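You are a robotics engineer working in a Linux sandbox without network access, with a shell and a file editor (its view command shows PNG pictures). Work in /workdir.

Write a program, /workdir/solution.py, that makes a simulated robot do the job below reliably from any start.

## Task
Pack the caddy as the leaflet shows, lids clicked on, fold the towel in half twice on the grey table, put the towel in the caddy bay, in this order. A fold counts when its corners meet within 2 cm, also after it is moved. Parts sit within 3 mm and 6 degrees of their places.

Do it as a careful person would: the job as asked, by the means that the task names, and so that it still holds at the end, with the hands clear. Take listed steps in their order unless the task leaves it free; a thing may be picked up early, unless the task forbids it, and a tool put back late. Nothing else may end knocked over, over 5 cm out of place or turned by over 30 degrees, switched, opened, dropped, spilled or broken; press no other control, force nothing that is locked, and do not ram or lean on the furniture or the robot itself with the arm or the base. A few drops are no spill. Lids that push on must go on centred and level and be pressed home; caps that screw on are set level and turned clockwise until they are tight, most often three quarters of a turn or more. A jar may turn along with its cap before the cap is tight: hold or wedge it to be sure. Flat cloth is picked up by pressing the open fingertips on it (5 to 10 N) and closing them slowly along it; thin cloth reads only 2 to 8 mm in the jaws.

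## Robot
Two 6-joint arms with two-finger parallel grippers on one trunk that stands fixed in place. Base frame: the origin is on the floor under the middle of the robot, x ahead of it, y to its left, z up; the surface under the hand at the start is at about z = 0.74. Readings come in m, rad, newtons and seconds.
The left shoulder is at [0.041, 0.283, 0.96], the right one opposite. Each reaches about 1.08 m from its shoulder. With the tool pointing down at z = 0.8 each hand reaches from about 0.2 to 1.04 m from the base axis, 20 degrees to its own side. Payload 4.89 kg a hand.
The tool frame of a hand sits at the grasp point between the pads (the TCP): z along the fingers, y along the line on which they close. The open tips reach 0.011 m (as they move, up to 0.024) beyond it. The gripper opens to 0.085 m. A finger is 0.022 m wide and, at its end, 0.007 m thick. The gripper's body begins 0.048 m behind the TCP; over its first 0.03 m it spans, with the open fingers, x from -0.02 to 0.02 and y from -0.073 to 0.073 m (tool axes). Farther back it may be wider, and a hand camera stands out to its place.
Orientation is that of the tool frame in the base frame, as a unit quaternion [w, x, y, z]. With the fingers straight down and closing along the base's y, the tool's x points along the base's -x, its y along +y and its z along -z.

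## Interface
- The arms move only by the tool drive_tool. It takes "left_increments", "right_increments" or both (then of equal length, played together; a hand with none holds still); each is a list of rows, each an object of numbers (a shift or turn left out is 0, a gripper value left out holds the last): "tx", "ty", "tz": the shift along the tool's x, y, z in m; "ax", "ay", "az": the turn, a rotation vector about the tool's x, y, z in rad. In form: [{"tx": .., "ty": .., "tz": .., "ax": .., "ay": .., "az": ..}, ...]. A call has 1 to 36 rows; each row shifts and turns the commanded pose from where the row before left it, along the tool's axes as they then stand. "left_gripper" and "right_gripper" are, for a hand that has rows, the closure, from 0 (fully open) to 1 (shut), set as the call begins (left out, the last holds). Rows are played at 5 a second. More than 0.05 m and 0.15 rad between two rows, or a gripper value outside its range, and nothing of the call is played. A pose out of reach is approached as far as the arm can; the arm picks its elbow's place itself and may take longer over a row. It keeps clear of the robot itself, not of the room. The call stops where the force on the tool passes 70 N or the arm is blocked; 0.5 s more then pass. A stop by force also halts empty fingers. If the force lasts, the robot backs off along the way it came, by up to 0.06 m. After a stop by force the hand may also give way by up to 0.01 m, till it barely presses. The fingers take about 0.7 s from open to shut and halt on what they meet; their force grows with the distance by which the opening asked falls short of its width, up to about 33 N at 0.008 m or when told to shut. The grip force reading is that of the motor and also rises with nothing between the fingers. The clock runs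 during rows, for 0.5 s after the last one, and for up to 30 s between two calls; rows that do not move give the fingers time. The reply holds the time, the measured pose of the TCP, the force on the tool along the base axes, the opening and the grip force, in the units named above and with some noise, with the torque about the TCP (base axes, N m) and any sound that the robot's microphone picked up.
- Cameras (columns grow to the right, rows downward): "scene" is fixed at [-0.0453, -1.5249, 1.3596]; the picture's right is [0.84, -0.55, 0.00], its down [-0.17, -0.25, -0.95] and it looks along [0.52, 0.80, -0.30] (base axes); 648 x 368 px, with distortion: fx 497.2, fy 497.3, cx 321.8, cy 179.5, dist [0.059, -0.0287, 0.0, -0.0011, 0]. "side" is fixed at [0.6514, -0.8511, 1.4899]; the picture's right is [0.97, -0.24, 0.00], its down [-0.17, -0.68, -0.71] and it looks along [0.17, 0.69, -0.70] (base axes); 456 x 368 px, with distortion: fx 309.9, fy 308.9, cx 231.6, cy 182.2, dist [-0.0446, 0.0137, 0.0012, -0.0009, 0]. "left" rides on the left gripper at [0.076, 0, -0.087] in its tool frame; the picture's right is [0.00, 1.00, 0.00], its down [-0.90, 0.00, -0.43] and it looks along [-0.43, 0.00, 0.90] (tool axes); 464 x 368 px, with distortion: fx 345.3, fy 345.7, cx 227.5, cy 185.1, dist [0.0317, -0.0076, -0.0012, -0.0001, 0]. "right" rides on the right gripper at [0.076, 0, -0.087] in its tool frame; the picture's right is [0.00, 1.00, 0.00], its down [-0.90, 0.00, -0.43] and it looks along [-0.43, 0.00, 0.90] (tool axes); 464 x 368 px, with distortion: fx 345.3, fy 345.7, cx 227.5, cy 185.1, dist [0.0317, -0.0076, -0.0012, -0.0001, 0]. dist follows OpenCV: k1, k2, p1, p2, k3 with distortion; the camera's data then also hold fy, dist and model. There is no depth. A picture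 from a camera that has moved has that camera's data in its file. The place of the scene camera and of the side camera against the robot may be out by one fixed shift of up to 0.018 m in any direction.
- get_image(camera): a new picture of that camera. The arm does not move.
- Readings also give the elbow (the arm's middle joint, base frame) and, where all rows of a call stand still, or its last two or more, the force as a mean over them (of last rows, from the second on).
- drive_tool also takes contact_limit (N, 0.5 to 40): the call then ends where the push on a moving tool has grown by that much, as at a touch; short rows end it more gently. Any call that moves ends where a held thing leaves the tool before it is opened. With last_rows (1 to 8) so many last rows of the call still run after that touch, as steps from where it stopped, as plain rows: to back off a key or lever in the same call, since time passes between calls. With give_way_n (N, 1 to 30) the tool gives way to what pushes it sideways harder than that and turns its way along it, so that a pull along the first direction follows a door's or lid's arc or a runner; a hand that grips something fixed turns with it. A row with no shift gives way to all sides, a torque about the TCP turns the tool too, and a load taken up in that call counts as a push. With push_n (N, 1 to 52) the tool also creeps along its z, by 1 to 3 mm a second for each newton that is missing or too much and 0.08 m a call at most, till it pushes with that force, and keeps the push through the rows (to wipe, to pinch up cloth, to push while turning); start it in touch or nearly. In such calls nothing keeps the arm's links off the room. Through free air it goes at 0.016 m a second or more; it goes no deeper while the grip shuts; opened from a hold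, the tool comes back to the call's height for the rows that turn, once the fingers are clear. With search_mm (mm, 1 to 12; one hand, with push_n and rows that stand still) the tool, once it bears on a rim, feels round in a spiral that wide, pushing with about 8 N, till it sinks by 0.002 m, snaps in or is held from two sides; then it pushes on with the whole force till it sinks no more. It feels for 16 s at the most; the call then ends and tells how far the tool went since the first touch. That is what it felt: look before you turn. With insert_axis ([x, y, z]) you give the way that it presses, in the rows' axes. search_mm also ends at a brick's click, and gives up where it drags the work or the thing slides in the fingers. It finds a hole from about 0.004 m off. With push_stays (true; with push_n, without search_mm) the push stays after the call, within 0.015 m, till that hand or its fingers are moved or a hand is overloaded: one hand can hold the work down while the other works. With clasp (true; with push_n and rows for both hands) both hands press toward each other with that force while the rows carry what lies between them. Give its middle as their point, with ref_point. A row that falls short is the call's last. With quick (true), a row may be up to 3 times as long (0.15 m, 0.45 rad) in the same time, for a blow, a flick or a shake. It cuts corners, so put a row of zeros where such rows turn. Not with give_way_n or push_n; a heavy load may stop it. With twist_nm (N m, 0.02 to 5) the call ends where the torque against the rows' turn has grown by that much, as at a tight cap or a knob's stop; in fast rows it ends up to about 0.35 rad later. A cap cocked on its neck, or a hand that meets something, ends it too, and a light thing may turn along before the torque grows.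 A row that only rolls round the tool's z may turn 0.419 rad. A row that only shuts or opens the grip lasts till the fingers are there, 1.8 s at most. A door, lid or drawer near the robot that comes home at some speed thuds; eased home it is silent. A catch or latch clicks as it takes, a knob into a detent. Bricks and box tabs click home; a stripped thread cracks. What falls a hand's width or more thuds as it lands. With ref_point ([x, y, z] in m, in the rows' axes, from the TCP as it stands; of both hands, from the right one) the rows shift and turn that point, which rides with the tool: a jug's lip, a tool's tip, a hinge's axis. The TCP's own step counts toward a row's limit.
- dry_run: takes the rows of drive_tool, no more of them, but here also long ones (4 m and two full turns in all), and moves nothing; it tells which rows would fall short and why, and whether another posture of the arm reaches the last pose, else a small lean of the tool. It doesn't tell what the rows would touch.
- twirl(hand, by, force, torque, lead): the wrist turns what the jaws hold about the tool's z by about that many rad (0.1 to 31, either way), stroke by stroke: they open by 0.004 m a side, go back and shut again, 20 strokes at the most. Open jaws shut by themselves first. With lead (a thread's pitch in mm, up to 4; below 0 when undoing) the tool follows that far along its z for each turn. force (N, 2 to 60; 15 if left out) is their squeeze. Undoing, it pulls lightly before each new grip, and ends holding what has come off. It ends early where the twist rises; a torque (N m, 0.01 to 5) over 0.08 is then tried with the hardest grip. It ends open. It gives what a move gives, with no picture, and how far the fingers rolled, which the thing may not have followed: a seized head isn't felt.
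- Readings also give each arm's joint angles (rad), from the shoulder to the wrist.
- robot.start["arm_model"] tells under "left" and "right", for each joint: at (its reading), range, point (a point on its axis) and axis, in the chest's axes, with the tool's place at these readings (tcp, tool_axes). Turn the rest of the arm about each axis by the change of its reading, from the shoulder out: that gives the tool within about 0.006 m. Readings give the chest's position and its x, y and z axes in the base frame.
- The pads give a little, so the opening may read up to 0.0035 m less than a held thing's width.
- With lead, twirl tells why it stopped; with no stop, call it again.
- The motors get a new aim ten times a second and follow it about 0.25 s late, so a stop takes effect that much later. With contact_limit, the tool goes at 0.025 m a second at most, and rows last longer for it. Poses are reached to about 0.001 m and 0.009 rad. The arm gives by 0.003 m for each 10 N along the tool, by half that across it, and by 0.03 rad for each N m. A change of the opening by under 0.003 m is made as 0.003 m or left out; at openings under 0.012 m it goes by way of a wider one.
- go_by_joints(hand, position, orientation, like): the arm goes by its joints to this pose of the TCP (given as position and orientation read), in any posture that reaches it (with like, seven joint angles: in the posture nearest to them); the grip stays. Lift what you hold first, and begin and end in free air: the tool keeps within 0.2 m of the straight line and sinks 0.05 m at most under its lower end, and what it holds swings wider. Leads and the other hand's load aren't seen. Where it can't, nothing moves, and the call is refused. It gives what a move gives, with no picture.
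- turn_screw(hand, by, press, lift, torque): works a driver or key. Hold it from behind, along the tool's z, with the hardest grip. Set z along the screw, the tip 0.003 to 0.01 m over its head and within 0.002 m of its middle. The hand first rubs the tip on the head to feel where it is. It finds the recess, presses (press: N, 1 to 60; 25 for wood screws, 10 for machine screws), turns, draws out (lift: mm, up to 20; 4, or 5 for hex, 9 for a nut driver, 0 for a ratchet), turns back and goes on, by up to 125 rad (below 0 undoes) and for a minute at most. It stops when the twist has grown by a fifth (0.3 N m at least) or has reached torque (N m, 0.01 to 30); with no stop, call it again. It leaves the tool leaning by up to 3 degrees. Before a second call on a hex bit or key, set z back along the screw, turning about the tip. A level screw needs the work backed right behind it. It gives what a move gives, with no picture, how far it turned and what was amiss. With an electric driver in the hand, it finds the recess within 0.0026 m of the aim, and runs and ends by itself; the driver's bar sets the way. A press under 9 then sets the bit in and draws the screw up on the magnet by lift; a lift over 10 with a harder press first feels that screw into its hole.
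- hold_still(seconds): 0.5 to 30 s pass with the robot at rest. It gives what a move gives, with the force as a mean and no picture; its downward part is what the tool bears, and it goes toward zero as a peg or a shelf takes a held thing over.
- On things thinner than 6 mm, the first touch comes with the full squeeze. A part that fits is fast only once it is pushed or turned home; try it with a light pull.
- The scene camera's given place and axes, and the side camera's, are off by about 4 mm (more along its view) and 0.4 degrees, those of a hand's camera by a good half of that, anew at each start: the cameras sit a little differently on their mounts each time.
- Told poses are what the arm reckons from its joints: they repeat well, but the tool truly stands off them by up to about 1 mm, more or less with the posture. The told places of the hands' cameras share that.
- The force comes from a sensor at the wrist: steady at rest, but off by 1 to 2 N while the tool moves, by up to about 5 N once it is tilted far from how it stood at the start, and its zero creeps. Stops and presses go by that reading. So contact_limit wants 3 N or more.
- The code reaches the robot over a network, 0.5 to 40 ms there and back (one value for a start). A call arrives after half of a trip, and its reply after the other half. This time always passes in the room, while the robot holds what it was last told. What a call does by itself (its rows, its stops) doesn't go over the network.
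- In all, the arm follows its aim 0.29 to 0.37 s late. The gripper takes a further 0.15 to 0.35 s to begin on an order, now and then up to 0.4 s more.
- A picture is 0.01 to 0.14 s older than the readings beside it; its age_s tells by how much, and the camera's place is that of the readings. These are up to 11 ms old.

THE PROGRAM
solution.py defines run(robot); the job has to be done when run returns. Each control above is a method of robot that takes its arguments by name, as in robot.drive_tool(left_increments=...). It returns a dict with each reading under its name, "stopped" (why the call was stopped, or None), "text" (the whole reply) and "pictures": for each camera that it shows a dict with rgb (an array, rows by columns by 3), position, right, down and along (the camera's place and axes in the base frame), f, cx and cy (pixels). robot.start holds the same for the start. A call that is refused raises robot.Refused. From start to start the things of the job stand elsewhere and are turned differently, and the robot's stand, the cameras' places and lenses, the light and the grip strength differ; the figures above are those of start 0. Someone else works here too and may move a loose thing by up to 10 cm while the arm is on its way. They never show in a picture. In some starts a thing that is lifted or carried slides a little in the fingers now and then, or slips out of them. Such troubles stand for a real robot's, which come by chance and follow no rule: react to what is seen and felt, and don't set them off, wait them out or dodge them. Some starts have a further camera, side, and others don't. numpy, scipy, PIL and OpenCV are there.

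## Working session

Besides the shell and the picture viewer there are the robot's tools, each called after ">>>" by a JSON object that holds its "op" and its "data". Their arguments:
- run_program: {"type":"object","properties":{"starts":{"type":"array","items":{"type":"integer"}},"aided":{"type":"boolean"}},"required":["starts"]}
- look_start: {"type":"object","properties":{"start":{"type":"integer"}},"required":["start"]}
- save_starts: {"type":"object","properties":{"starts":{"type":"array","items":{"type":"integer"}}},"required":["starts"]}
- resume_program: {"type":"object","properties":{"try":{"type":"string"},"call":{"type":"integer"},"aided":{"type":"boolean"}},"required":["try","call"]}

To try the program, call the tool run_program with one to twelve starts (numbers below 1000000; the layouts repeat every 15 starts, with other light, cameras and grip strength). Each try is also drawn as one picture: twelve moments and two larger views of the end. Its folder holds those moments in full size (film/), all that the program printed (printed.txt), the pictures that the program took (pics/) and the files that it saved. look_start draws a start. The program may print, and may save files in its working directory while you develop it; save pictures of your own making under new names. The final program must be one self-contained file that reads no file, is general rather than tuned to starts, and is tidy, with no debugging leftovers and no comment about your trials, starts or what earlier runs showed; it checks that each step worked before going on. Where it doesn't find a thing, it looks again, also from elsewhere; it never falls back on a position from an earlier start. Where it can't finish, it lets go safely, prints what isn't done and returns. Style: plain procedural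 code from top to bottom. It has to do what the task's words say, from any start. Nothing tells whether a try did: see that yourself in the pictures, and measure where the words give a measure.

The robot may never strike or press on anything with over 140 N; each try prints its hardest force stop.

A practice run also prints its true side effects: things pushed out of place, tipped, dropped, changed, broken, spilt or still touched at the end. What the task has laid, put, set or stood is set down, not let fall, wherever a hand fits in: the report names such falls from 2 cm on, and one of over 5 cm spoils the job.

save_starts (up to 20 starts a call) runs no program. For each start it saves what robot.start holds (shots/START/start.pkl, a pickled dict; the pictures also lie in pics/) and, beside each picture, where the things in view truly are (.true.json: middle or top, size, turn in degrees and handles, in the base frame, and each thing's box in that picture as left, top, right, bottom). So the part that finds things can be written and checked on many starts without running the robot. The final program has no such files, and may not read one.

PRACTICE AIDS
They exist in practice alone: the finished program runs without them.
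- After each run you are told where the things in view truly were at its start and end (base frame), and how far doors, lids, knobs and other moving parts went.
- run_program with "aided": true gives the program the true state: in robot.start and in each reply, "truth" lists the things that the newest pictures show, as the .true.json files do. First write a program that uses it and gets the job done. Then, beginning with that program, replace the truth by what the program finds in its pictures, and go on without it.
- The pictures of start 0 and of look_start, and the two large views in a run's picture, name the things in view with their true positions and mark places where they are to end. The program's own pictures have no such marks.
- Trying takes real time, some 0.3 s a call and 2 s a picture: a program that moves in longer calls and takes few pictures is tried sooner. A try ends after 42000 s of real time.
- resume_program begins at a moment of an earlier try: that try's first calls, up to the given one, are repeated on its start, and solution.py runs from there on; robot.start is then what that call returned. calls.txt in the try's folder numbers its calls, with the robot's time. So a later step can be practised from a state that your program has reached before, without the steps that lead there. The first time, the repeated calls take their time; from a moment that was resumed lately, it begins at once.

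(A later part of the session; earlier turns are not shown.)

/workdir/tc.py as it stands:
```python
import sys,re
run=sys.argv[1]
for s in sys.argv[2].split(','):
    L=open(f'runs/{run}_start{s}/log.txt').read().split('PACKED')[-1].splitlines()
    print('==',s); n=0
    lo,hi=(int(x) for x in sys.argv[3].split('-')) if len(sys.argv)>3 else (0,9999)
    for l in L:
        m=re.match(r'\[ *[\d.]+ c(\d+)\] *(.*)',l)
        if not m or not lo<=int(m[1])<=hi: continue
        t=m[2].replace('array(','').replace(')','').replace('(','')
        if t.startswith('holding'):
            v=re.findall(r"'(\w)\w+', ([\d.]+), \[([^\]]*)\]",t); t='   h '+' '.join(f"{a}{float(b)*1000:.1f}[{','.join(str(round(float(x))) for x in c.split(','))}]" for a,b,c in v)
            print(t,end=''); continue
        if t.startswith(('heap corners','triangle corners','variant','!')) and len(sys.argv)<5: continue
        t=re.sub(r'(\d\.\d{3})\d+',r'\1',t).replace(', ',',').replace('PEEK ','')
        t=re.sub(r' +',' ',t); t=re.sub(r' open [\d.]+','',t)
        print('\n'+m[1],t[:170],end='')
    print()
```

```bash
cd /workdir && ls -la --time-style=full-iso runs/015_start*/film.png runs/015_start*/log.txt | awk '{print $6,$7,$9}'; python3 tc.py 015 36,37,39
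```

```text
1970-01-01 00:00:00.000000000 runs/015_start36/film.png
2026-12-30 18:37:46.131108986 runs/015_start36/log.txt
1970-01-01 00:00:00.000000000 runs/015_start37/film.png
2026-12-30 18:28:02.379135202 runs/015_start37/log.txt
1970-01-01 00:00:00.000000000 runs/015_start38/film.png
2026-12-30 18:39:38.691103931 runs/015_start38/log.txt
1970-01-01 00:00:00.000000000 runs/015_start39/film.png
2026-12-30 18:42:11.651097062 runs/015_start39/log.txt
1970-01-01 00:00:00.000000000 runs/015_start40/film.png
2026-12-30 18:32:01.647124456 runs/015_start40/log.txt
1970-01-01 00:00:00.000000000 runs/015_start41/film.png
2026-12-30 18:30:30.751128538 runs/015_start41/log.txt
1970-01-01 00:00:00.000000000 runs/015_start42/film.png
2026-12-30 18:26:14.259140057 runs/015_start42/log.txt
1970-01-01 00:00:00.000000000 runs/015_start43/film.png
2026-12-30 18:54:04.755065037 runs/015_start43/log.txt
1970-01-01 00:00:00.000000000 runs/015_start44/film.png
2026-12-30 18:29:08.743132221 runs/015_start44/log.txt
1970-01-01 00:00:00.000000000 runs/015_start45/film.png
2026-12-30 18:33:25.143120707 runs/015_start45/log.txt
1970-01-01 00:00:00.000000000 runs/015_start46/film.png
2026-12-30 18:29:55.999130099 runs/015_start46/log.txt
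1970-01-01 00:00:00.000000000 runs/015_start47/film.png
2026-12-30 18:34:09.579118711 runs/015_start47/log.txt
== 36

284 survey [[876,425,3],[890,268,2],[762,206,20],[638,425,3]] d [158,247,238,143,297,252] top 57 tips []
284 near corners [0.641 0.428 ] [0.702 0.246] 0.191 area 0.458
286 close look [ 0.468 -5.253]
288 pressed 0.003 [-0.8 0. 2.5]
293 pinched [[876,425,3],[890,268,2],[762,206,20],[672,410,2]] d [158,247,205,143,260,224] top 57 tips [[673,408,2]]   h l4.0[0,1,6]   h l3.6[0,1,0]   h l3.6[0,-1,0]
299 trailed [[851,68,3],[686,20,3],[679,247,3],[827,448,41]] d [172,248,383,227,452,252] top 53 tips [[824,448,41]]
299 trail length 0.449 [0.687 0.02 ]
301 close look [-0.833 0.916]
303 pressed 0.003 [ 0.3 -0.5 2.2]
308 pinched [[851,68,3],[701,54,2],[679,248,3],[827,448,41]] d [151,249,383,195,415,252] top 53 tips [[825,448,41],[700,55,2]]   h l3.6[0,0,0] r4.0[1,-2,6]   h l3.6[0,0,-1] r4.0[1,0,-1]   h l3.6[0,0,0] r4.0[0,0,0]
311 hang2 [[636,66,-80],[518,-41,111],[441,166,2],[518,360,110]] d [249,234,369,246,401,235] top 124 tips [[515,361,109],[515,-42,110]]   h l3.6[0,0,0] r4.0[1,-1,0]
313 draped [[659,43,3],[857,-40,13],[734,156,8],[857,358,11]] d [215,136,372,231,398,237] top 41 tips [[855,359,11],[855,-40,12]]   h l3.6[0,0,0]
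320 close look [-10.498 -1.498]
322 pressed 0.010 [ 1.4 -0.6 2.6]
328 pinched [[658,53,3],[857,-56,3],[741,159,8],[857,360,20]] d [227,135,366,244,416,232] top 35 tips [[854,359,20],[843,124,6]]   h l3.6[0,0,0] r4.3[1,-2,2]   h l3.6[1,0,-1] r4.3[1,-1,-1]   h l3.6[0,0,0] r4.3[0,-1,0]
331 hang2 [[477,25,-53],[580,-48,97],[471,-20,160],[514,177,287]] d [196,218,374,129,302,238] top 301 tips [[514,175,286],[513,-38,286]]   h l3.6[0,0,1] r4.3[1,-1,0]
333 draped [[618,29,3],[813,-13,3],[833,-9,9],[945,178,11]] d [199,218,359,21,232,218] top 27 tips [[945,176,11],[960,-40,12]]
344 survey [[618,29,3],[813,-13,3],[832,-9,10],[916,233,27]] d [199,217,362,21,268,257] top 34 tips []
344 near corners [0.622 0.035] [ 0.693 -0.074] 0.130 area 0.686
346 close look [ 2.411 -5.285]
348 pressed 0.004 [-0.6 0.2 2.6]
353 pinched [[655,21,3],[810,-12,3],[830,-9,9],[917,233,27]] d [158,178,338,21,268,258] top 34 tips [[656,20,2]]   h l3.3[0,0,4]   h l3.3[0,0,0]   h l3.3[0,0,0]
359 trailed [[823,449,40],[757,314,3],[833,11,18],[758,258,3]] d [155,439,205,313,56,259] top 51 tips [[821,448,40]]
359 trail length 0.441 [0.812 0.007]
361 close look [-29.571 7.381 ]
363 pressed 0.003 [ 0.6 -0.8 1.6]
368 pinched [[823,449,40],[757,315,3],[842,14,10],[758,260,3]] d [154,436,203,313,55,260] top 51 tips [[821,448,41],[808,42,2]]   h l3.3[0,0,0] r3.6[0,-1,5]   h l3.3[1,0,-1] r3.3[0,0,-2]   h l3.3[0,-1,0] r2.3[-1,0,0]
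371 hang2 [[518,360,110],[485,227,-86],[554,-18,121],[507,49,-124]] d [239,380,389,328,183,258] top 132 tips [[515,361,110],[515,-42,112]]   h l3.3[0,0,0] r2.3[0,0,0]
373 draped [[858,358,13],[644,228,8],[879,-6,25],[632,55,5]] d [250,365,378,332,173,255] top 39 tips [[855,359,13],[855,-40,14]]   h l3.3[0,0,0]
380 close look [ 1.987 -0.356]
382 pressed 0.003 [0.1 0.2 1.9]
387 pinched [[857,360,19],[686,227,9],[885,-4,6],[633,68,5]] d [217,365,368,305,168,262] top 40 tips [[855,360,20],[688,228,1]]   h l3.3[0,0,0] r4.3[-1,1,5]   h l3.3[0,0,-1] r4.0[0,0,-1]   h l3.3[0,0,0] r4.0[0,0,-1]
390 hang2 [[514,178,285],[515,-40,295],[485,-102,-76],[463,170,-91]] d [218,458,380,377,442,273] top 299 tips [[514,176,285],[517,-39,287]]   h l3.3[0,0,0] r4.0[0,0,-1]
392 draped [[946,179,10],[956,-44,19],[583,-94,-3],[569,182,-5]] d [223,454,377,377,449,276] top 26 tips [[946,177,11],[960,-42,11]]
403 survey [[979,199,7],[994,-65,8],[583,-94,-4],[570,182,-6]] d [264,493,410,412,491,276] top 10 tips []
403 near corners [0.57 0.185] [ 0.583 -0.089] 0.274 area 1.018
405 hem corners {'left': [0.564 ,0.186],'right': [ 0.573,-0.092]}
406 hem [[979,199,7],[994,-65,8],[583,-94,-4],[570,182,-6]] d [264,493,410,412,491,276] top 10 tips []
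408 under [[979,199,7],[994,-65,8],[583,-94,-4],[570,182,-6]] d [264,493,410,412,491,276] top 10 tips []
415 clasped [[979,199,7],[994,-65,8],[590,-88,25],[575,175,32]] d [264,484,405,405,483,264] top 32 tips [[596,152,24],[605,-58,23]]   h l2.6[0,1,1] r2.3[0,-1,0]   h l2.6[0,0,-1] r2.3[0,0,-1]   h l2.6[0,0,0] r2.3[0,0,0]
418 hang2 [[519,216,-112],[516,-49,-122],[510,-63,293],[515,194,303]] d [265,492,416,415,490,257] top 303 tips [[515,171,280],[515,-34,280]]   h l2.6[0,0,0] r2.3[0,-1,0]
420 draped [[581,225,-13],[586,-46,-31],[953,-64,45],[953,195,56]] d [272,475,380,375,448,259] top 56 tips [[955,172,34],[954,-33,34]]   h l2.6[0,0,0] r2.3[0,0,-1]
423 lower corners [[0.571,0.226],[0.565,-0.052]]
424 back [[582,225,-14],[583,-46,-32],[601,-66,64],[593,194,73]] d [272,302,93,100,262,260] top 73 tips [[609,171,54],[610,-36,54]]   h l2.6[1,0,0] r2.3[0,0,-1]   h l2.6[0,0,0] r2.3[0,0,-1]
427 hang2 [[497,217,-110],[494,-51,-121],[510,-65,294],[515,194,305]] d [268,493,416,416,492,259] top 305 tips [[515,172,280],[515,-36,281]]   h l2.6[0,0,0] r2.3[0,0,-1]
429 draped [[582,216,-9],[574,-56,-17],[964,-65,43],[957,194,58]] d [272,477,382,395,463,260] top 58 tips [[959,171,34],[965,-34,33]]   h l2.6[0,1,1] r2.3[0,0,-1]
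432 lower corners [[0.571,0.218],[0.566,-0.060]]
433 back [[583,216,-10],[578,-56,-20],[599,-63,62],[592,193,75]] d [272,289,89,85,267,256] top 75 tips [[610,170,55],[609,-33,54]]   h l2.6[0,0,-1] r2.3[0,0,-1]   h l2.6[0,0,0] r2.3[0,0,-1]
436 hang2 [[506,220,-109],[498,-50,-123],[511,-65,293],[515,194,306]] d [270,493,416,416,494,259] top 306 tips [[515,172,280],[515,-35,280]]   h l2.6[0,0,0] r2.3[0,0,-1]
438 draped [[583,209,-5],[577,-64,-2],[973,-68,44],[961,194,58]] d [273,481,384,399,466,263] top 58 tips [[964,171,33],[974,-36,35]]   h l2.6[1,0,0] r2.3[0,0,0]
441 lower corners [[0.576,0.212],[0.572,-0.066]]
442 back [[583,209,-6],[577,-64,-2],[598,-64,61],[592,192,76]] d [273,282,84,66,268,257] top 76 tips [[610,170,56],[609,-34,53]]   h l2.6[0,1,0] r2.3[-1,-1,0]
444 over [[583,209,-5],[577,-64,-2],[592,-61,33],[582,198,38]] d [273,273,44,38,265,259] top 38 tips [[607,176,28],[605,-31,28]]
446 opened [[583,209,-5],[577,-64,-1],[583,-63,18],[578,197,26]] d [273,273,34,20,262,260] top 30 tips []
449 rectangle [0.211 0.282 0.209 0.283] 0.059 [[0.574,-0.071],[0.785,-0.071],[0.784,0.210],[0.574,0.211]]
450 fold1 [[583,209,-5],[577,-64,-1],[583,-67,6],[574,200,7]] d [273,276,17,10,264,267] top 15 tips []
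453 under [[583,209,-5],[577,-64,-1],[583,-67,6],[574,200,7]] d [273,276,17,10,264,267] top 15 tips []
459 clasped [[588,203,24],[576,-62,-1],[582,-66,6],[581,196,32]] d [266,270,13,10,260,263] top 38 tips [[606,177,23]]   h l5.0[0,1,1]
461 close look [-0.500 -1.271]
463 pressed 0.008 [0.4 0.2 2.6]
469 pinched [[588,203,24],[576,-62,-1],[582,-66,6],[581,196,32]] d [266,270,13,10,260,263] top 38 tips [[606,177,23],[762,179,6]]   h l5.0[1,1,0] r3.6[0,2,6]   h l4.3[0,1,1] r3.3[0,-1,0]
471 over [[595,-66,50],[577,-71,-1],[583,-74,6],[581,-54,42]] d [54,46,20,10,46,41] top 50 tips [[606,-38,33],[763,-48,21]]
475 far let go [[601,-65,56],[573,-56,-3],[578,-62,5],[587,-54,47]] d [66,56,20,11,52,44] top 153 tips [[612,-38,39]]
477 opened [[654,-99,25],[582,-42,6],[587,-48,10],[638,-108,13]] d [94,86,22,9,87,79] top 47 tips []
480 Trying again: a corner of the towel isn't square
481 wall 3701.693
== 37

294 survey [[889,357,3],[885,195,3],[785,249,46],[657,398,3]] d [162,156,236,122,305,201] top 58 tips []
294 near corners [0.658 0.396] [0.749 0.163] 0.250 area 0.419
296 close look [ 0.722 -1.965]
298 pressed 0.003 [ 0. -0.4 2.3]
303 pinched [[889,357,3],[885,195,3],[784,249,46],[686,371,2]] d [162,157,203,122,266,163] top 58 tips [[686,370,2]]   h l4.1[0,-1,5]   h l3.6[2,-1,-1]   h l3.6[0,-1,0]
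309 trailed [[764,136,3],[741,-53,11],[673,223,7],[822,400,40]] d [191,126,273,284,461,234] top 53 tips [[820,399,39]]
309 trail length 0.459 [ 0.745 -0.054]
311 close look [-1.291 0.791]
313 pressed 0.003 [-0.2 -0.5 2.6]
318 pinched [[764,136,3],[751,-18,12],[673,223,7],[822,399,40]] d [155,126,272,253,424,233] top 53 tips [[820,399,39],[754,-17,2]]   h r4.1[-1,-2,6] l3.6[0,0,0]   h r2.4[0,0,0] l3.6[0,1,0]   h r2.4[0,0,0] l3.6[0,0,1]
321 hang2 [[528,11,-123],[515,-91,121],[533,218,-97],[519,312,110]] d [265,209,381,379,403,228] top 124 tips [[517,313,110],[516,-91,111]]   h r2.4[0,0,0] l3.6[0,0,0]
323 draped [[630,16,3],[854,-89,22],[621,223,3],[859,311,13]] d [248,207,374,390,400,254] top 28 tips [[857,312,12],[855,-88,12]]   h l3.6[1,-1,-1]
330 close look [1.668 0.027]
332 pressed 0.003 [-0.5 -0.2 2.6]
337 pinched [[627,29,3],[855,-106,26],[663,217,2],[859,313,20]] d [266,191,367,377,419,219] top 38 tips [[856,312,20],[664,217,2]]   h r4.4[-2,0,6] l3.6[1,0,1]   h r4.4[0,0,-1] l3.6[0,0,0]   h r4.4[0,0,0] l3.6[0,-1,0]
340 hang2 [[533,149,-101],[521,-121,-94],[515,-87,288],[515,129,288]] d [270,455,390,384,457,216] top 302 tips [[516,128,288],[517,-87,287]]   h r4.4[-1,-1,0] l3.6[-1,-1,0]
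342 draped [[574,162,-7],[579,-115,-13],[961,-86,12],[947,129,11]] d [277,460,375,384,442,215] top 32 tips [[948,128,11],[962,-86,12]]
347 survey [[574,162,-7],[580,-115,-14],[981,-109,12],[980,146,15]] d [277,489,407,402,478,255] top 15 tips []
347 near corners [0.573 0.16 ] [ 0.577 -0.11 ] 0.270 area 1.006
349 hem corners {'left': [0.567,0.162],'right': [ 0.565 ,-0.116]}
350 hem [[574,162,-7],[580,-115,-14],[981,-109,12],[980,146,15]] d [277,489,407,402,478,255] top 15 tips []
352 under [[574,162,-7],[580,-115,-14],[981,-109,12],[980,146,15]] d [277,489,407,402,478,255] top 15 tips []
359 clasped [[576,157,27],[576,-110,28],[981,-109,12],[980,146,15]] d [267,485,404,405,478,255] top 32 tips [[599,128,24],[597,-82,23]]   h r2.7[0,0,0] l2.7[7,-5,-2]   h r2.7[0,0,-1] l2.7[0,0,0]   h r2.7[0,0,0] l2.7[0,0,0]
362 hang2 [[518,153,302],[512,-111,301],[512,-113,-112],[527,149,-113]] d [264,492,415,413,489,262] top 303 tips [[517,123,280],[517,-83,280]]   h r2.7[-1,0,0] l2.7[0,1,0]
364 draped [[953,153,54],[948,-111,51],[580,-116,-12],[580,151,-13]] d [264,465,379,373,456,267] top 56 tips [[955,123,33],[956,-82,33]]   h r2.7[-1,0,0] l2.7[3,-3,-1]
367 lower corners [[0.567,0.162],[0.569,-0.118]]
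368 back [[593,153,69],[593,-108,67],[582,-116,-14],[582,151,-15]] d [261,282,85,82,272,267] top 72 tips [[611,124,54],[611,-81,55]]   h r2.7[0,0,-1] l2.7[-1,-1,0]   h r2.7[0,0,0] l2.7[0,0,1]
371 hang2 [[518,154,303],[512,-112,302],[531,-114,-110],[542,149,-112]] d [266,493,416,412,490,263] top 304 tips [[518,124,281],[517,-84,281]]   h r2.7[-1,-1,0] l2.7[0,0,1]
373 draped [[961,155,51],[957,-113,53],[584,-118,-4],[583,152,-6]] d [268,469,382,377,462,270] top 58 tips [[965,124,31],[965,-83,35]]   h r2.7[0,0,0] l2.7[4,-3,0]
376 lower corners [[0.575,0.160],[0.577,-0.120]]
377 back [[593,152,68],[591,-109,66],[584,-118,-5],[583,152,-6]] d [261,280,75,72,271,270] top 71 tips [[611,123,53],[611,-82,54]]   h r2.7[0,0,0] l2.7[6,-5,-2]
379 over [[583,151,32],[588,-111,32],[584,-118,-5],[583,152,-6]] d [262,272,38,38,266,270] top 38 tips [[608,122,29],[611,-84,29]]
381 opened [[579,151,23],[581,-111,21],[584,-118,-4],[583,152,-6]] d [262,270,29,26,264,270] top 30 tips []
384 rectangle [0.213 0.280 0.208 0.28 ] 0.059 [[0.577,-0.120],[0.790,-0.120],[0.787,0.160],[0.578,0.159]]
385 fold1 [[578,155,4],[580,-114,1],[584,-119,-5],[584,153,-7]] d [269,274,13,9,267,272] top 13 tips []
388 under [[578,155,4],[580,-114,1],[584,-119,-5],[584,153,-7]] d [269,274,13,9,267,272] top 13 tips []
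394 clasped [[586,150,34],[579,-112,0],[584,-116,-6],[591,147,29]] d [264,269,8,9,261,265] top 35 tips [[610,125,23]]   h l4.8[5,-6,-2]
396 close look [-0.500 -2.491 ]
398 pressed 0.006 [-0.1 -0.3 2.4]
404 pinched [[586,150,34],[579,-112,0],[584,-116,-6],[591,147,29]] d [264,269,8,9,261,265] top 35 tips [[610,125,23],[765,129,5]]   h r2.7[-1,2,5] l4.8[7,-5,-2]   h r2.4[-4,-1,2] l4.4[9,-5,-2]
406 over [[585,-107,41],[580,-118,0],[584,-122,-5],[593,-113,44]] d [43,48,10,8,46,51] top 45 tips [[610,-87,33],[767,-97,20]]
410 far let go [[591,-108,48],[576,-96,1],[579,-101,-6],[602,-114,53]] d [51,56,13,9,61,65] top 157 tips [[615,-87,40]]
412 opened [[626,-139,13],[584,-84,6],[584,-91,1],[635,-124,27]] d [70,65,22,9,68,66] top 39 tips []
415 Trying again: a corner of the towel isn't square
419 survey [[626,-139,13],[584,-84,6],[584,-91,1],[635,-124,27]] d [70,65,22,9,68,66] top 38 tips []
419 near corners [0.643 0.009] [ 0.627 -0.144] 0.154 area 0.300
421 close look [0.027 6.423]
423 pressed 0.035 [-1.8 0. 5.4]
429 pinched [[626,-139,13],[584,-84,6],[584,-91,1],[635,-124,27]] d [70,65,22,9,68,66] top 38 tips [[748,-163,36]]   h l0.0[-1,-2,1]
429 Trying again: the towel isn't in the fingers
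430 wall 3123.132
== 39

294 survey [[855,273,4],[870,116,2],[766,89,50],[622,268,3]] d [158,210,233,118,291,234] top 55 tips []
294 near corners [0.621 0.266] [0.678 0.103] 0.172 area 0.427
296 close look [ 3.896 -1.323]
298 pressed 0.003 [0.4 0.1 2.4]
303 pinched [[855,273,4],[870,116,2],[756,76,41],[655,251,2]] d [158,224,201,127,254,206] top 55 tips [[655,248,2]]   h l4.8[-1,1,5]   h l4.8[0,1,0]   h l4.8[0,-1,1]
309 trailed [[678,62,9],[685,-15,3],[702,311,3],[827,401,42]] d [78,250,372,326,441,159] top 53 tips [[823,400,42]]
309 trail length 0.436 [ 0.686 -0.014]
311 close look [-1.238 0. ]
313 pressed 0.003 [ 0.2 -0.5 2.2]
318 pinched [[677,64,9],[704,18,2],[702,311,3],[827,401,42]] d [54,248,370,293,404,159] top 53 tips [[823,400,42],[704,19,2]]   h l4.8[0,0,0] r4.0[1,-1,5]   h l4.8[0,0,0] r4.0[0,0,0]   h l4.8[1,0,0] r4.0[1,0,0]
321 hang2 [[624,2,-97],[518,-90,112],[492,209,-99],[519,312,112]] d [252,246,388,367,402,236] top 124 tips [[515,313,111],[516,-90,111]]   h l4.8[-1,0,0] r4.0[0,0,0]
323 draped [[658,-6,3],[858,-89,15],[625,209,3],[859,309,14]] d [217,218,374,378,398,255] top 30 tips [[855,309,13],[856,-89,15]]   h l4.8[0,0,0]
330 close look [ 1.478 -0.328]
332 pressed 0.003 [-0.2 0. 2.4]
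337 pinched [[658,4,3],[876,-96,3],[667,201,2],[859,310,20]] d [240,197,367,363,407,222] top 32 tips [[856,310,20],[669,202,2]]   h l4.8[0,0,0] r4.4[1,0,6]   h l4.8[0,0,-1] r4.0[0,1,-1]   h l4.8[0,0,0] r4.0[0,1,0]
340 hang2 [[558,139,-97],[490,-119,-95],[514,-88,287],[516,128,290]] d [267,448,389,384,458,216] top 300 tips [[516,126,289],[515,-87,287]]   h l4.8[0,1,0] r4.0[1,-1,0]
342 draped [[575,157,-10],[574,-119,-2],[961,-90,15],[947,128,14]] d [276,459,374,388,448,218] top 24 tips [[947,126,12],[962,-89,15]]
353 survey [[576,157,-11],[574,-119,-4],[984,-111,11],[978,150,14]] d [276,489,403,410,486,261] top 14 tips []
353 near corners [0.572 0.153] [ 0.571 -0.117] 0.270 area 0.992
355 hem corners {'left': [0.563,0.158],'right': [ 0.566,-0.12 ]}
356 hem [[576,157,-11],[574,-119,-4],[984,-111,11],[978,150,14]] d [276,489,403,410,486,261] top 14 tips []
358 under [[576,157,-11],[574,-119,-4],[984,-111,11],[978,150,14]] d [276,489,403,410,486,261] top 14 tips []
365 clasped [[576,152,29],[579,-114,31],[984,-111,11],[978,150,14]] d [266,486,402,406,479,261] top 31 tips [[595,124,23],[598,-86,23]]   h l3.2[1,-1,2] r2.7[1,-1,-1]   h l2.7[0,0,-1] r2.7[1,0,0]   h l2.7[0,0,0] r2.7[0,0,0]
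368 hang2 [[513,152,301],[518,-112,301],[515,-117,-113],[511,151,-111]] d [264,494,412,414,489,268] top 302 tips [[515,124,281],[515,-84,280]]   h l2.7[1,0,0] r2.7[0,-1,0]
370 draped [[951,152,52],[956,-112,52],[578,-114,-13],[583,156,-15]] d [264,463,374,384,464,270] top 55 tips [[955,123,34],[954,-82,33]]   h l2.7[1,-1,1] r2.7[1,0,0]
373 lower corners [[0.570,0.162],[0.566,-0.116]]
374 back [[595,151,69],[598,-111,70],[581,-114,-16],[585,156,-16]] d [262,279,86,88,281,270] top 71 tips [[610,123,55],[611,-82,53]]   h l2.7[0,1,0] r2.7[1,0,0]   h l2.7[0,0,0] r2.7[1,0,-1]
377 hang2 [[512,150,301],[517,-112,301],[510,-116,-113],[510,149,-112]] d [262,492,413,414,489,265] top 303 tips [[515,122,280],[515,-83,279]]   h l2.7[0,1,0] r2.7[1,0,0]
379 draped [[958,151,53],[965,-112,53],[584,-123,-4],[584,149,-10]] d [263,467,379,385,466,272] top 56 tips [[961,123,33],[965,-82,33]]   h l2.7[0,0,1] r2.3[1,-1,-1]
382 lower corners [[0.573,0.155],[0.576,-0.123]]
383 back [[594,150,69],[597,-113,72],[584,-123,-5],[585,149,-10]] d [263,283,80,79,275,272] top 72 tips [[610,122,55],[610,-84,54]]   h l2.7[0,-1,2] r2.3[0,-1,-1]
385 over [[584,146,32],[587,-116,39],[584,-123,-4],[584,149,-10]] d [262,271,42,44,270,272] top 39 tips [[606,118,28],[608,-87,28]]
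387 opened [[577,146,21],[581,-116,29],[584,-123,-4],[584,149,-10]] d [262,270,32,34,268,272] top 29 tips []
390 rectangle [0.214 0.282 0.208 0.28 ] 0.059 [[0.573,-0.122],[0.787,-0.122],[0.783,0.159],[0.575,0.157]]
391 fold1 [[578,151,1],[575,-118,9],[584,-123,-4],[585,150,-11]] d [269,274,14,17,269,273] top 14 tips []
394 under [[578,151,1],[575,-118,9],[584,-123,-4],[585,150,-11]] d [269,274,14,17,269,273] top 14 tips []
400 clasped [[589,147,32],[574,-116,8],[584,-121,-7],[588,146,29]] d [265,271,3,19,263,269] top 36 tips [[607,123,23]]   h l5.3[1,-1,2]
402 close look [-0.501 -2.788]
404 pressed 0.006 [1.2 0.5 2.7]
410 pinched [[590,146,33],[574,-116,8],[584,-121,-6],[588,145,29]] d [264,270,5,18,262,268] top 36 tips [[607,123,23],[760,126,5]]   h l5.3[0,-1,2] r4.0[1,1,6]   h l4.8[2,-1,3] r3.2[-1,0,1]
412 over [[587,-109,40],[575,-122,9],[584,-127,-5],[590,-115,47]] d [36,49,10,17,41,54] top 47 tips [[605,-89,33],[764,-99,20]]
416 far let go [[593,-109,46],[573,-100,12],[579,-107,-5],[598,-116,54]] d [40,53,12,19,51,63] top 159 tips [[611,-89,40]]
418 opened [[624,-145,15],[580,-91,13],[582,-99,0],[631,-125,27]] d [70,64,24,15,63,62] top 43 tips []
421 Trying again: a corner of the towel isn't square
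425 survey [[624,-145,15],[580,-91,13],[582,-99,0],[631,-125,27]] d [70,64,24,15,63,62] top 43 tips []
425 near corners [0.638 0.007] [ 0.624 -0.151 ] 0.159 area 0.297
427 close look [4.609 0.691]
429 pressed 0.012 [0.5 0.5 4.1]
435 pinched [[624,-149,15],[579,-95,12],[582,-103,1],[630,-128,27]] d [70,64,25,14,63,60] top 42 tips [[657,-24,10]]   h l8.4[0,2,4]   h l7.6[0,0,0]   h l7.6[0,0,0]
441 trailed [[690,357,5],[713,399,19],[728,408,19],[721,375,32]] d [50,65,45,17,28,36] top 59 tips [[819,399,39]]
441 trail length 0.220 [0.769 0.184]
446 close look [ 3.4 -4.833]
448 pressed 0.008 [0.2 0.4 4. ]
454 pinched [[689,356,4],[712,401,12],[728,411,11],[716,375,27]] d [51,68,40,19,30,41] top 47 tips [[786,216,5]]   h l4.4[1,-1,5]   h l4.4[1,1,0]   h l4.4[0,0,0]
460 trailed [[678,311,8],[788,143,21],[804,172,3],[680,321,3]] d [201,188,11,38,209,194] top 60 tips [[822,400,39]]
460 trail length 0.252 [0.795 0.149]
465 close look [-4.208 -6.916]
467 pressed 0.006 [-0.3 0.3 2.6]
473 pinched [[675,317,8],[798,175,15],[816,171,5],[676,327,3]] d [188,203,11,21,195,210] top 39 tips [[805,177,4]]   h l5.7[0,-1,6]   h l3.2[1,0,0]   h l3.2[0,0,0]
479 trailed [[663,216,4],[818,399,54],[837,38,30],[709,-6,4]] d [245,250,227,362,422,138] top 54 tips [[823,400,40]]
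479 trail length 0.420 [ 0.709 -0.005]
481 close look [0.476 0.571]
483 pressed 0.003 [ 0.7 -0.6 2.5]
488 pinched [[663,216,4],[818,399,54],[836,39,30],[720,29,2]] d [245,249,196,361,386,120] top 54 tips [[823,399,40],[721,31,2]]   h l3.2[1,0,0] r4.8[0,-1,5]   h l3.2[0,0,-1] r4.0[1,0,0]   h l2.7[0,0,0] r4.0[0,0,0]
491 hang2 [[446,148,-47],[510,315,124],[676,14,4],[516,-90,112]] d [247,271,295,364,405,219] top 126 tips [[515,312,111],[515,-89,111]]   h l2.7[0,0,0] r4.0[1,0,0]
493 draped [[712,123,5],[850,313,23],[814,10,3],[856,-90,14]] d [236,152,257,306,403,109] top 40 tips [[854,310,9],[855,-90,13]]   h l2.7[0,0,0]   h l2.7[0,0,0]   h l2.7[0,0,0]
504 trailed [[666,210,4],[813,399,54],[804,45,17],[695,-9,3]] d [245,215,221,356,428,122] top 54 tips [[818,399,39]]
507 Trying again: can't make out a short side of the towel
508 wall 3967.330
```

```bash
cd /workdir && for s in 36 37 38 39 40 41 42 43 44 45 46 47; do echo "== $s $(grep -h variant runs/015_start$s/log.txt | cut -c1-200)"; python3 tc.py 015 $s | grep -E "fold1|fold2|far let go|opened|rectangle|Trying|end |patted|pat |in bay|low " | sed -E 's/   h .*//' | cut -c1-170; done
```

```text
== 36 [ 476.4 c281] variant 12 {'spreads': 3, 'pat1': True, 'bite2': 0.03, 'tilt2': 15, 'offset': 0.036, 'tilt3': 35} middle 0.0683
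446 opened [[583,209,-5],[577,-64,-1],[583,-63,18],[578,197,26]] d [273,273,34,20,262,260] top 30 tips []
449 rectangle [0.211 0.282 0.209 0.283] 0.059 [[0.574,-0.071],[0.785,-0.071],[0.784,0.210],[0.574,0.211]]
450 fold1 [[583,209,-5],[577,-64,-1],[583,-67,6],[574,200,7]] d [273,276,17,10,264,267] top 15 tips []
475 far let go [[601,-65,56],[573,-56,-3],[578,-62,5],[587,-54,47]] d [66,56,20,11,52,44] top 153 tips [[612,-38,39]]
477 opened [[654,-99,25],[582,-42,6],[587,-48,10],[638,-108,13]] d [94,86,22,9,87,79] top 47 tips []
480 Trying again: a corner of the towel isn't square
== 37 [ 514.8 c291] variant 13 {'spreads': 3, 'pat1': False, 'bite2': 0.03, 'tilt2': 30, 'offset': 0.06, 'tilt3': 35} middle 0.0200
381 opened [[579,151,23],[581,-111,21],[584,-118,-4],[583,152,-6]] d [262,270,29,26,264,270] top 30 tips []
384 rectangle [0.213 0.280 0.208 0.28 ] 0.059 [[0.577,-0.120],[0.790,-0.120],[0.787,0.160],[0.578,0.159]]
385 fold1 [[578,155,4],[580,-114,1],[584,-119,-5],[584,153,-7]] d [269,274,13,9,267,272] top 13 tips []
410 far let go [[591,-108,48],[576,-96,1],[579,-101,-6],[602,-114,53]] d [51,56,13,9,61,65] top 157 tips [[615,-87,40]]
412 opened [[626,-139,13],[584,-84,6],[584,-91,1],[635,-124,27]] d [70,65,22,9,68,66] top 39 tips []
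415 Trying again: a corner of the towel isn't square
429 Trying again: the towel isn't in the fingers
== 38 [ 528.4 c312] variant 14 {'spreads': 3, 'pat1': False, 'bite2': 0.04, 'tilt2': 15, 'offset': 0.036, 'tilt3': 35} middle 0.0200
447 opened [[586,159,-15],[573,-111,-6],[577,-109,17],[574,153,19]] d [270,270,37,23,265,262] top 28 tips []
450 rectangle [0.21 0.281 0.209 0.28 ] 0.058 [[0.571,-0.117],[0.781,-0.119],[0.781,0.162],[0.572,0.162]]
451 fold1 [[585,159,-14],[573,-112,-6],[580,-113,3],[577,155,0]] d [271,273,17,11,267,268] top 16 tips []
476 far let go [[584,-110,53],[572,-113,-7],[579,-114,2],[579,-104,41]] d [61,51,14,11,49,40] top 53 tips [[604,-84,33]]
478 opened [[582,-128,35],[572,-113,-7],[579,-114,2],[578,-116,31]] d [46,36,13,11,39,29] top 40 tips []
481 rectangle [0.221 0.146 0.226 0.14 ] 0.032 [[0.571,-0.128],[0.793,-0.132],[0.794,0.013],[0.568,0.011]]
482 fold2 [[578,-127,24],[571,-113,-6],[578,-114,3],[575,-116,17]] d [34,25,13,11,24,14] top 39 tips []
490 low 0.034
494 in bay [[779,-464,62],[768,-478,52],[772,-473,48],[776,-472,51]] d [20,18,14,8,10,5] top 63 tips [[749,-460,35]]
498 rectangle [0.135 0.214 0.143 0.214] 0.030 [[-0.070,-0.097],[0.065,-0.102],[0.081,0.111],[-0.061,0.116]]
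499 end [[775,-490,31],[769,-499,8],[771,-491,13],[777,-491,23]] d [25,18,8,10,19,12] top 40 tips []
502 pat 0.017
505 patted [[775,-492,30],[769,-499,8],[770,-491,13],[777,-491,23]] d [24,18,7,9,19,12] top 40 tips []
== 39 [ 490.1 c291] variant 0 {'spreads': 3, 'pat1': True, 'bite2': 0.03, 'tilt2': 15, 'offset': 0.036, 'tilt3': 55} middle 0.0200
387 opened [[577,146,21],[581,-116,29],[584,-123,-4],[584,149,-10]] d [262,270,32,34,268,272] top 29 tips []
390 rectangle [0.214 0.282 0.208 0.28 ] 0.059 [[0.573,-0.122],[0.787,-0.122],[0.783,0.159],[0.575,0.157]]
391 fold1 [[578,151,1],[575,-118,9],[584,-123,-4],[585,150,-11]] d [269,274,14,17,269,273] top 14 tips []
416 far let go [[593,-109,46],[573,-100,12],[579,-107,-5],[598,-116,54]] d [40,53,12,19,51,63] top 159 tips [[611,-89,40]]
418 opened [[624,-145,15],[580,-91,13],[582,-99,0],[631,-125,27]] d [70,64,24,15,63,62] top 43 tips []
421 Trying again: a corner of the towel isn't square
507 Trying again: can't make out a short side of the towel
== 40 [ 617.8 c356] variant 1 {'spreads': 3, 'pat1': False, 'bite2': 0.03, 'tilt2': 30, 'offset': 0.06, 'tilt3': 55} middle 0.0380
437 opened [[575,169,21],[575,-93,18],[583,-99,-16],[581,167,-18]] d [262,271,40,35,263,266] top 29 tips []
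440 rectangle [0.209 0.281 0.208 0.279] 0.058 [[0.569,-0.102],[0.779,-0.102],[0.777,0.179],[0.569,0.176]]
441 fold1 [[576,173,3],[579,-96,-2],[582,-99,-15],[580,168,-17]] d [269,273,21,14,264,267] top 17 tips []
466 far let go [[579,-95,39],[578,-97,-1],[579,-100,-14],[577,-98,48]] d [40,53,10,13,49,62] top 49 tips [[601,-69,33]]
468 opened [[576,-97,27],[578,-97,-1],[579,-100,-14],[579,-104,39]] d [28,41,14,13,41,53] top 44 tips []
471 rectangle [0.222 0.143 0.226 0.136] 0.031 [[0.567,-0.106],[0.789,-0.113],[0.792,0.030],[0.566,0.029]]
472 fold2 [[574,-96,11],[578,-97,1],[579,-100,-13],[574,-102,23]] d [11,25,13,14,23,36] top 44 tips []
480 low 0.058
484 in bay [[789,-431,73],[780,-434,60],[780,-443,47],[786,-419,90]] d [16,30,21,16,34,50] top 90 tips [[733,-410,58]]
488 rectangle [0.135 0.212 0.142 0.214] 0.029 [[-0.071,-0.112],[0.064,-0.113],[0.076,0.099],[-0.065,0.101]]
489 end [[789,-447,18],[784,-446,12],[785,-450,7],[782,-452,31]] d [8,12,16,6,20,24] top 43 tips []
492 pat 0.017
495 patted [[789,-447,18],[784,-446,12],[785,-450,7],[782,-453,30]] d [8,12,15,6,19,23] top 43 tips []
== 41 [ 551.5 c322] variant 2 {'spreads': 3, 'pat1': False, 'bite2': 0.04, 'tilt2': 15, 'offset': 0.036, 'tilt3': 55} middle 0.0753
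403 opened [[577,207,21],[576,-56,19],[582,-60,-13],[580,208,-14]] d [263,269,35,33,266,268] top 28 tips []
406 rectangle [0.209 0.281 0.21 0.279 ] 0.059 [[0.572,-0.063],[0.781,-0.063],[0.781,0.217],[0.570,0.215]]
407 fold1 [[576,210,7],[579,-59,0],[582,-60,-13],[579,209,-14]] d [269,271,21,13,268,269] top 17 tips []
432 far let go [[582,-50,40],[579,-60,0],[580,-61,-12],[580,-54,46]] d [41,53,7,12,46,58] top 50 tips [[604,-30,33]]
434 opened [[573,-59,27],[579,-60,0],[580,-61,-12],[580,-68,40]] d [28,40,17,12,41,52] top 41 tips []
437 rectangle [0.220 0.153 0.221 0.142 ] 0.032 [[0.568,-0.072],[0.789,-0.086],[0.789,0.066],[0.568,0.069]]
438 fold2 [[573,-56,10],[578,-60,1],[579,-62,-12],[573,-65,25]] d [11,24,17,13,25,38] top 40 tips []
446 low 0.058
450 in bay [[798,-401,75],[795,-391,66],[799,-399,65],[799,-396,87]] d [14,10,13,9,22,22] top 87 tips [[773,-376,57]]
454 rectangle [0.126 0.216 0.142 0.219] 0.029 [[-0.059,-0.114],[0.066,-0.116],[0.085,0.099],[-0.057,0.105]]
455 end [[801,-416,16],[795,-411,12],[799,-415,7],[799,-420,32]] d [9,9,17,8,22,25] top 53 tips []
458 pat 0.015
461 patted [[804,-416,17],[796,-410,12],[800,-415,7],[801,-421,31]] d [11,11,15,8,23,25] top 48 tips []
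== 42 [ 471.9 c274] variant 3 {'spreads': 3, 'pat1': True, 'bite2': 0.04, 'tilt2': 15, 'offset': 0.06, 'tilt3': 55} middle 0.0242
361 opened [[575,157,21],[577,-106,26],[581,-112,-14],[579,157,-15]] d [263,271,36,41,266,269] top 28 tips []
364 rectangle [0.209 0.281 0.208 0.279 ] 0.058 [[0.571,-0.114],[0.780,-0.114],[0.779,0.166],[0.570,0.164]]
365 fold1 [[575,160,4],[575,-109,6],[580,-112,-13],[578,158,-14]] d [269,273,18,20,268,270] top 17 tips []
390 far let go [[579,-102,40],[578,-110,9],[580,-113,-10],[578,-106,45]] d [32,51,6,19,36,55] top 50 tips [[602,-81,33]]
392 opened [[574,-113,27],[578,-110,9],[581,-113,-10],[579,-116,40]] d [19,38,14,19,32,50] top 46 tips []
395 rectangle [0.220 0.153 0.223 0.14 ] 0.032 [[0.569,-0.120],[0.790,-0.131],[0.791,0.021],[0.568,0.019]]
396 fold2 [[573,-111,12],[578,-110,7],[580,-113,-9],[573,-114,25]] d [7,22,13,16,19,35] top 45 tips []
404 low 0.058
408 in bay [[791,-445,80],[785,-451,65],[783,-462,47],[776,-441,96]] d [17,38,22,21,34,54] top 96 tips [[733,-440,58]]
412 rectangle [0.141 0.216 0.143 0.216] 0.030 [[-0.072,-0.114],[0.068,-0.115],[0.077,0.101],[-0.065,0.102]]
413 end [[795,-469,20],[788,-466,14],[788,-469,7],[783,-475,32]] d [10,15,18,8,21,26] top 44 tips []
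416 pat 0.017
419 patted [[795,-469,20],[787,-466,14],[788,-469,7],[784,-477,31]] d [10,15,17,8,20,26] top 43 tips []
== 43 [ 480.1 c281] variant 4 {'spreads': 3, 'pat1': False, 'bite2': 0.03, 'tilt2': 30, 'offset': 0.036, 'tilt3': 35} middle 0.0200
480 opened [[584,-109,19],[604,145,38],[582,159,7],[582,-113,11]] d [255,268,9,41,260,272] top 38 tips []
483 rectangle [0.207 0.281 0.208 0.279 ] 0.058 [[0.58,-0.117],[0.787,-0.119],[0.787,0.161],[0.579,0.161]]
484 fold1 [[581,-114,9],[581,151,17],[582,160,2],[581,-115,3]] d [265,274,6,18,266,275] top 17 tips []
509 far let go [[581,-114,8],[617,-94,29],[598,-112,45],[581,-115,2]] d [46,41,6,31,50,46] top 45 tips [[612,-83,32]]
511 opened [[581,-114,8],[612,-93,18],[596,-114,38],[581,-115,2]] d [39,34,6,33,41,39] top 42 tips []
514 rectangle [0.212 0.146 0.216 0.144 ] 0.031 [[0.579,-0.121],[0.791,-0.121],[0.794,0.024],[0.578,0.022]]
515 fold2 [[581,-114,8],[606,-94,13],[593,-114,29],[581,-115,2]] d [32,24,6,29,34,30] top 40 tips []
523 low 0.034
527 in bay [[790,-522,49],[775,-511,25],[783,-516,37],[794,-526,46]] d [30,15,6,15,32,17] top 49 tips [[762,-517,34]]
531 rectangle [0.135 0.221 0.147 0.213] 0.030 [[-0.070,-0.086],[0.064,-0.094],[0.089,0.125],[-0.058,0.127]]
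532 end [[791,-549,15],[776,-516,18],[782,-525,33],[791,-550,10]] d [36,31,5,18,38,35] top 48 tips []
535 pat 0.016
538 patted [[790,-549,15],[775,-515,17],[784,-528,29],[792,-550,10]] d [37,26,5,20,40,30] top 44 tips []
== 44 [ 519.4 c309] variant 5 {'spreads': 3, 'pat1': False, 'bite2': 0.03, 'tilt2': 15, 'offset': 0.06, 'tilt3': 35} middle 0.0745
390 opened [[578,-61,28],[579,202,33],[571,208,-6],[574,-64,-6]] d [263,271,34,40,269,272] top 33 tips []
393 rectangle [0.21 0.281 0.208 0.28 ] 0.058 [[0.572,-0.067],[0.782,-0.067],[0.779,0.214],[0.570,0.212]]
394 fold1 [[575,-64,8],[573,204,10],[570,209,-2],[574,-65,-5]] d [268,273,13,13,269,274] top 16 tips []
419 far let go [[574,-66,12],[579,-53,42],[581,-63,51],[573,-67,-6]] d [33,40,18,14,50,58] top 54 tips [[603,-35,33]]
421 opened [[570,-61,0],[572,-50,33],[575,-63,34],[576,-62,-20]] d [35,34,21,13,54,54] top 54 tips []
424 rectangle [0.210 0.159 0.211 0.140] 0.032 [[0.560,-0.062],[0.769,-0.089],[0.770,0.069],[0.559,0.078]]
425 fold2 [[565,-55,-6],[556,-44,14],[561,-56,18],[575,-55,-25]] d [25,24,21,14,45,45] top 55 tips []
433 low 0.034
437 in bay [[778,-398,47],[771,-395,54],[773,-387,61],[776,-408,40]] d [10,18,12,11,20,30] top 64 tips [[727,-379,34]]
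441 rectangle [0.143 0.209 0.155 0.207] 0.031 [[-0.069,-0.105],[0.073,-0.108],[0.094,0.099],[-0.060,0.101]]
442 end [[782,-409,16],[786,-408,20],[785,-404,30],[781,-417,13]] d [6,15,9,11,12,22] top 57 tips []
445 pat 0.017
448 patted [[782,-410,13],[803,-405,9],[791,-407,22],[783,-418,8]] d [22,13,9,18,24,20] top 55 tips []
== 45 [ 619.2 c361] variant 6 {'spreads': 3, 'pat1': True, 'bite2': 0.04, 'tilt2': 15, 'offset': 0.036, 'tilt3': 35} middle 0.0220
449 opened [[575,154,22],[577,-112,29],[581,-118,-12],[581,153,-16]] d [266,274,38,42,269,271] top 30 tips []
452 rectangle [0.208 0.282 0.207 0.282] 0.058 [[0.571,-0.119],[0.779,-0.118],[0.780,0.163],[0.572,0.162]]
453 fold1 [[577,158,2],[574,-113,8],[581,-118,-12],[579,153,-14]] d [271,276,17,22,267,271] top 16 tips []
478 far let go [[580,-108,41],[573,-116,8],[580,-120,-11],[577,-105,45]] d [35,53,6,21,39,58] top 45 tips [[603,-86,33]]
480 opened [[575,-117,29],[573,-116,8],[580,-120,-11],[578,-118,43]] d [21,40,14,21,35,54] top 45 tips []
483 rectangle [0.218 0.148 0.222 0.14 ] 0.031 [[0.568,-0.125],[0.787,-0.137],[0.789,0.011],[0.567,0.014]]
484 fold2 [[573,-116,12],[573,-116,6],[579,-121,-10],[571,-115,24]] d [6,23,12,18,18,35] top 44 tips []
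492 low 0.160
496 in bay [[779,-451,183],[776,-454,174],[776,-465,169],[773,-450,190]] d [10,20,9,12,17,26] top 190 tips [[749,-439,159]]
500 rectangle [0.125 0.181 0.153 0.208] 0.025 [[-0.048,-0.152],[0.073,-0.125],[0.102,0.054],[-0.051,0.055]]
501 end [[792,-476,16],[781,-479,12],[782,-485,7],[772,-485,26]] d [12,16,24,8,18,21] top 83 tips []
504 pat 0.013
507 patted [[792,-476,18],[781,-478,12],[782,-485,7],[768,-483,16]] d [13,17,25,9,14,17] top 83 tips []
== 46 [ 515.0 c292] variant 7 {'spreads': 3, 'pat1': False, 'bite2': 0.04, 'tilt2': 30, 'offset': 0.06, 'tilt3': 35} middle 0.0200
383 opened [[578,147,21],[575,-114,22],[584,-123,-4],[585,150,-10]] d [261,271,32,29,266,273] top 28 tips []
386 rectangle [0.212 0.282 0.208 0.281 ] 0.059 [[0.576,-0.122],[0.788,-0.122],[0.784,0.159],[0.576,0.158]]
387 fold1 [[579,152,2],[577,-117,-3],[584,-123,-5],[585,151,-11]] d [269,275,14,9,268,274] top 14 tips []
412 far let go [[588,-110,39],[576,-114,-3],[584,-120,-6],[589,-112,44]] d [44,46,5,10,49,51] top 44 tips [[608,-88,33]]
414 opened [[582,-117,28],[576,-114,-3],[584,-120,-6],[589,-123,38]] d [32,34,14,10,44,44] top 41 tips []
417 rectangle [0.219 0.147 0.222 0.139] 0.032 [[0.576,-0.126],[0.795,-0.142],[0.799,0.004],[0.577,0.013]]
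418 fold2 [[580,-116,15],[576,-114,-2],[584,-120,-6],[585,-121,26]] d [18,22,13,11,30,32] top 41 tips []
426 low 0.034
430 in bay [[790,-499,58],[769,-514,47],[777,-511,35],[776,-489,71]] d [28,29,22,15,35,42] top 71 tips [[726,-485,35]]
434 rectangle [0.144 0.214 0.145 0.213] 0.031 [[-0.067,-0.101],[0.076,-0.103],[0.084,0.110],[-0.060,0.112]]
435 end [[792,-518,19],[773,-523,10],[778,-518,7],[778,-520,32]] d [22,18,19,8,23,25] top 38 tips []
438 pat 0.018
441 patted [[791,-518,20],[773,-523,9],[778,-518,7],[779,-521,30]] d [22,18,16,7,22,23] top 37 tips []
== 47 [ 550.3 c322] variant 8 {'spreads': 3, 'pat1': False, 'bite2': 0.03, 'tilt2': 15, 'offset': 0.036, 'tilt3': 55} middle 0.0200
421 opened [[583,149,18],[581,-114,29],[584,-121,-5],[584,150,-9]] d [263,271,27,35,267,271] top 29 tips []
424 rectangle [0.209 0.282 0.212 0.282 ] 0.059 [[0.576,-0.122],[0.786,-0.122],[0.788,0.159],[0.576,0.159]]
425 fold1 [[583,153,6],[576,-116,8],[584,-122,-5],[583,151,-9]] d [269,275,15,16,268,273] top 15 tips []
450 far let go [[591,-109,39],[575,-116,7],[584,-121,-6],[590,-110,43]] d [36,47,4,17,39,51] top 43 tips [[609,-89,33]]
452 opened [[590,-119,29],[575,-116,7],[584,-121,-6],[597,-118,41]] d [27,36,14,17,41,49] top 41 tips []
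455 rectangle [0.223 0.142 0.223 0.140] 0.032 [[0.576,-0.125],[0.799,-0.122],[0.799,0.020],[0.576,0.015]]
456 fold2 [[588,-119,18],[575,-116,7],[584,-121,-6],[592,-118,30]] d [17,24,13,17,29,37] top 41 tips []
464 low 0.058
468 in bay [[787,-486,73],[783,-494,74],[785,-494,54],[783,-478,74]] d [9,21,9,20,16,26] top 74 tips [[757,-474,57]]
472 rectangle [0.133 0.217 0.141 0.212] 0.029 [[-0.065,-0.099],[0.067,-0.104],[0.074,0.112],[-0.066,0.113]]
473 end [[789,-503,19],[778,-515,16],[785,-508,7],[779,-502,30]] d [17,14,15,13,19,25] top 48 tips []
476 pat 0.018
479 patted [[790,-503,19],[778,-515,16],[785,-508,7],[779,-503,28]] d [17,14,14,13,17,22] top 46 tips []
```

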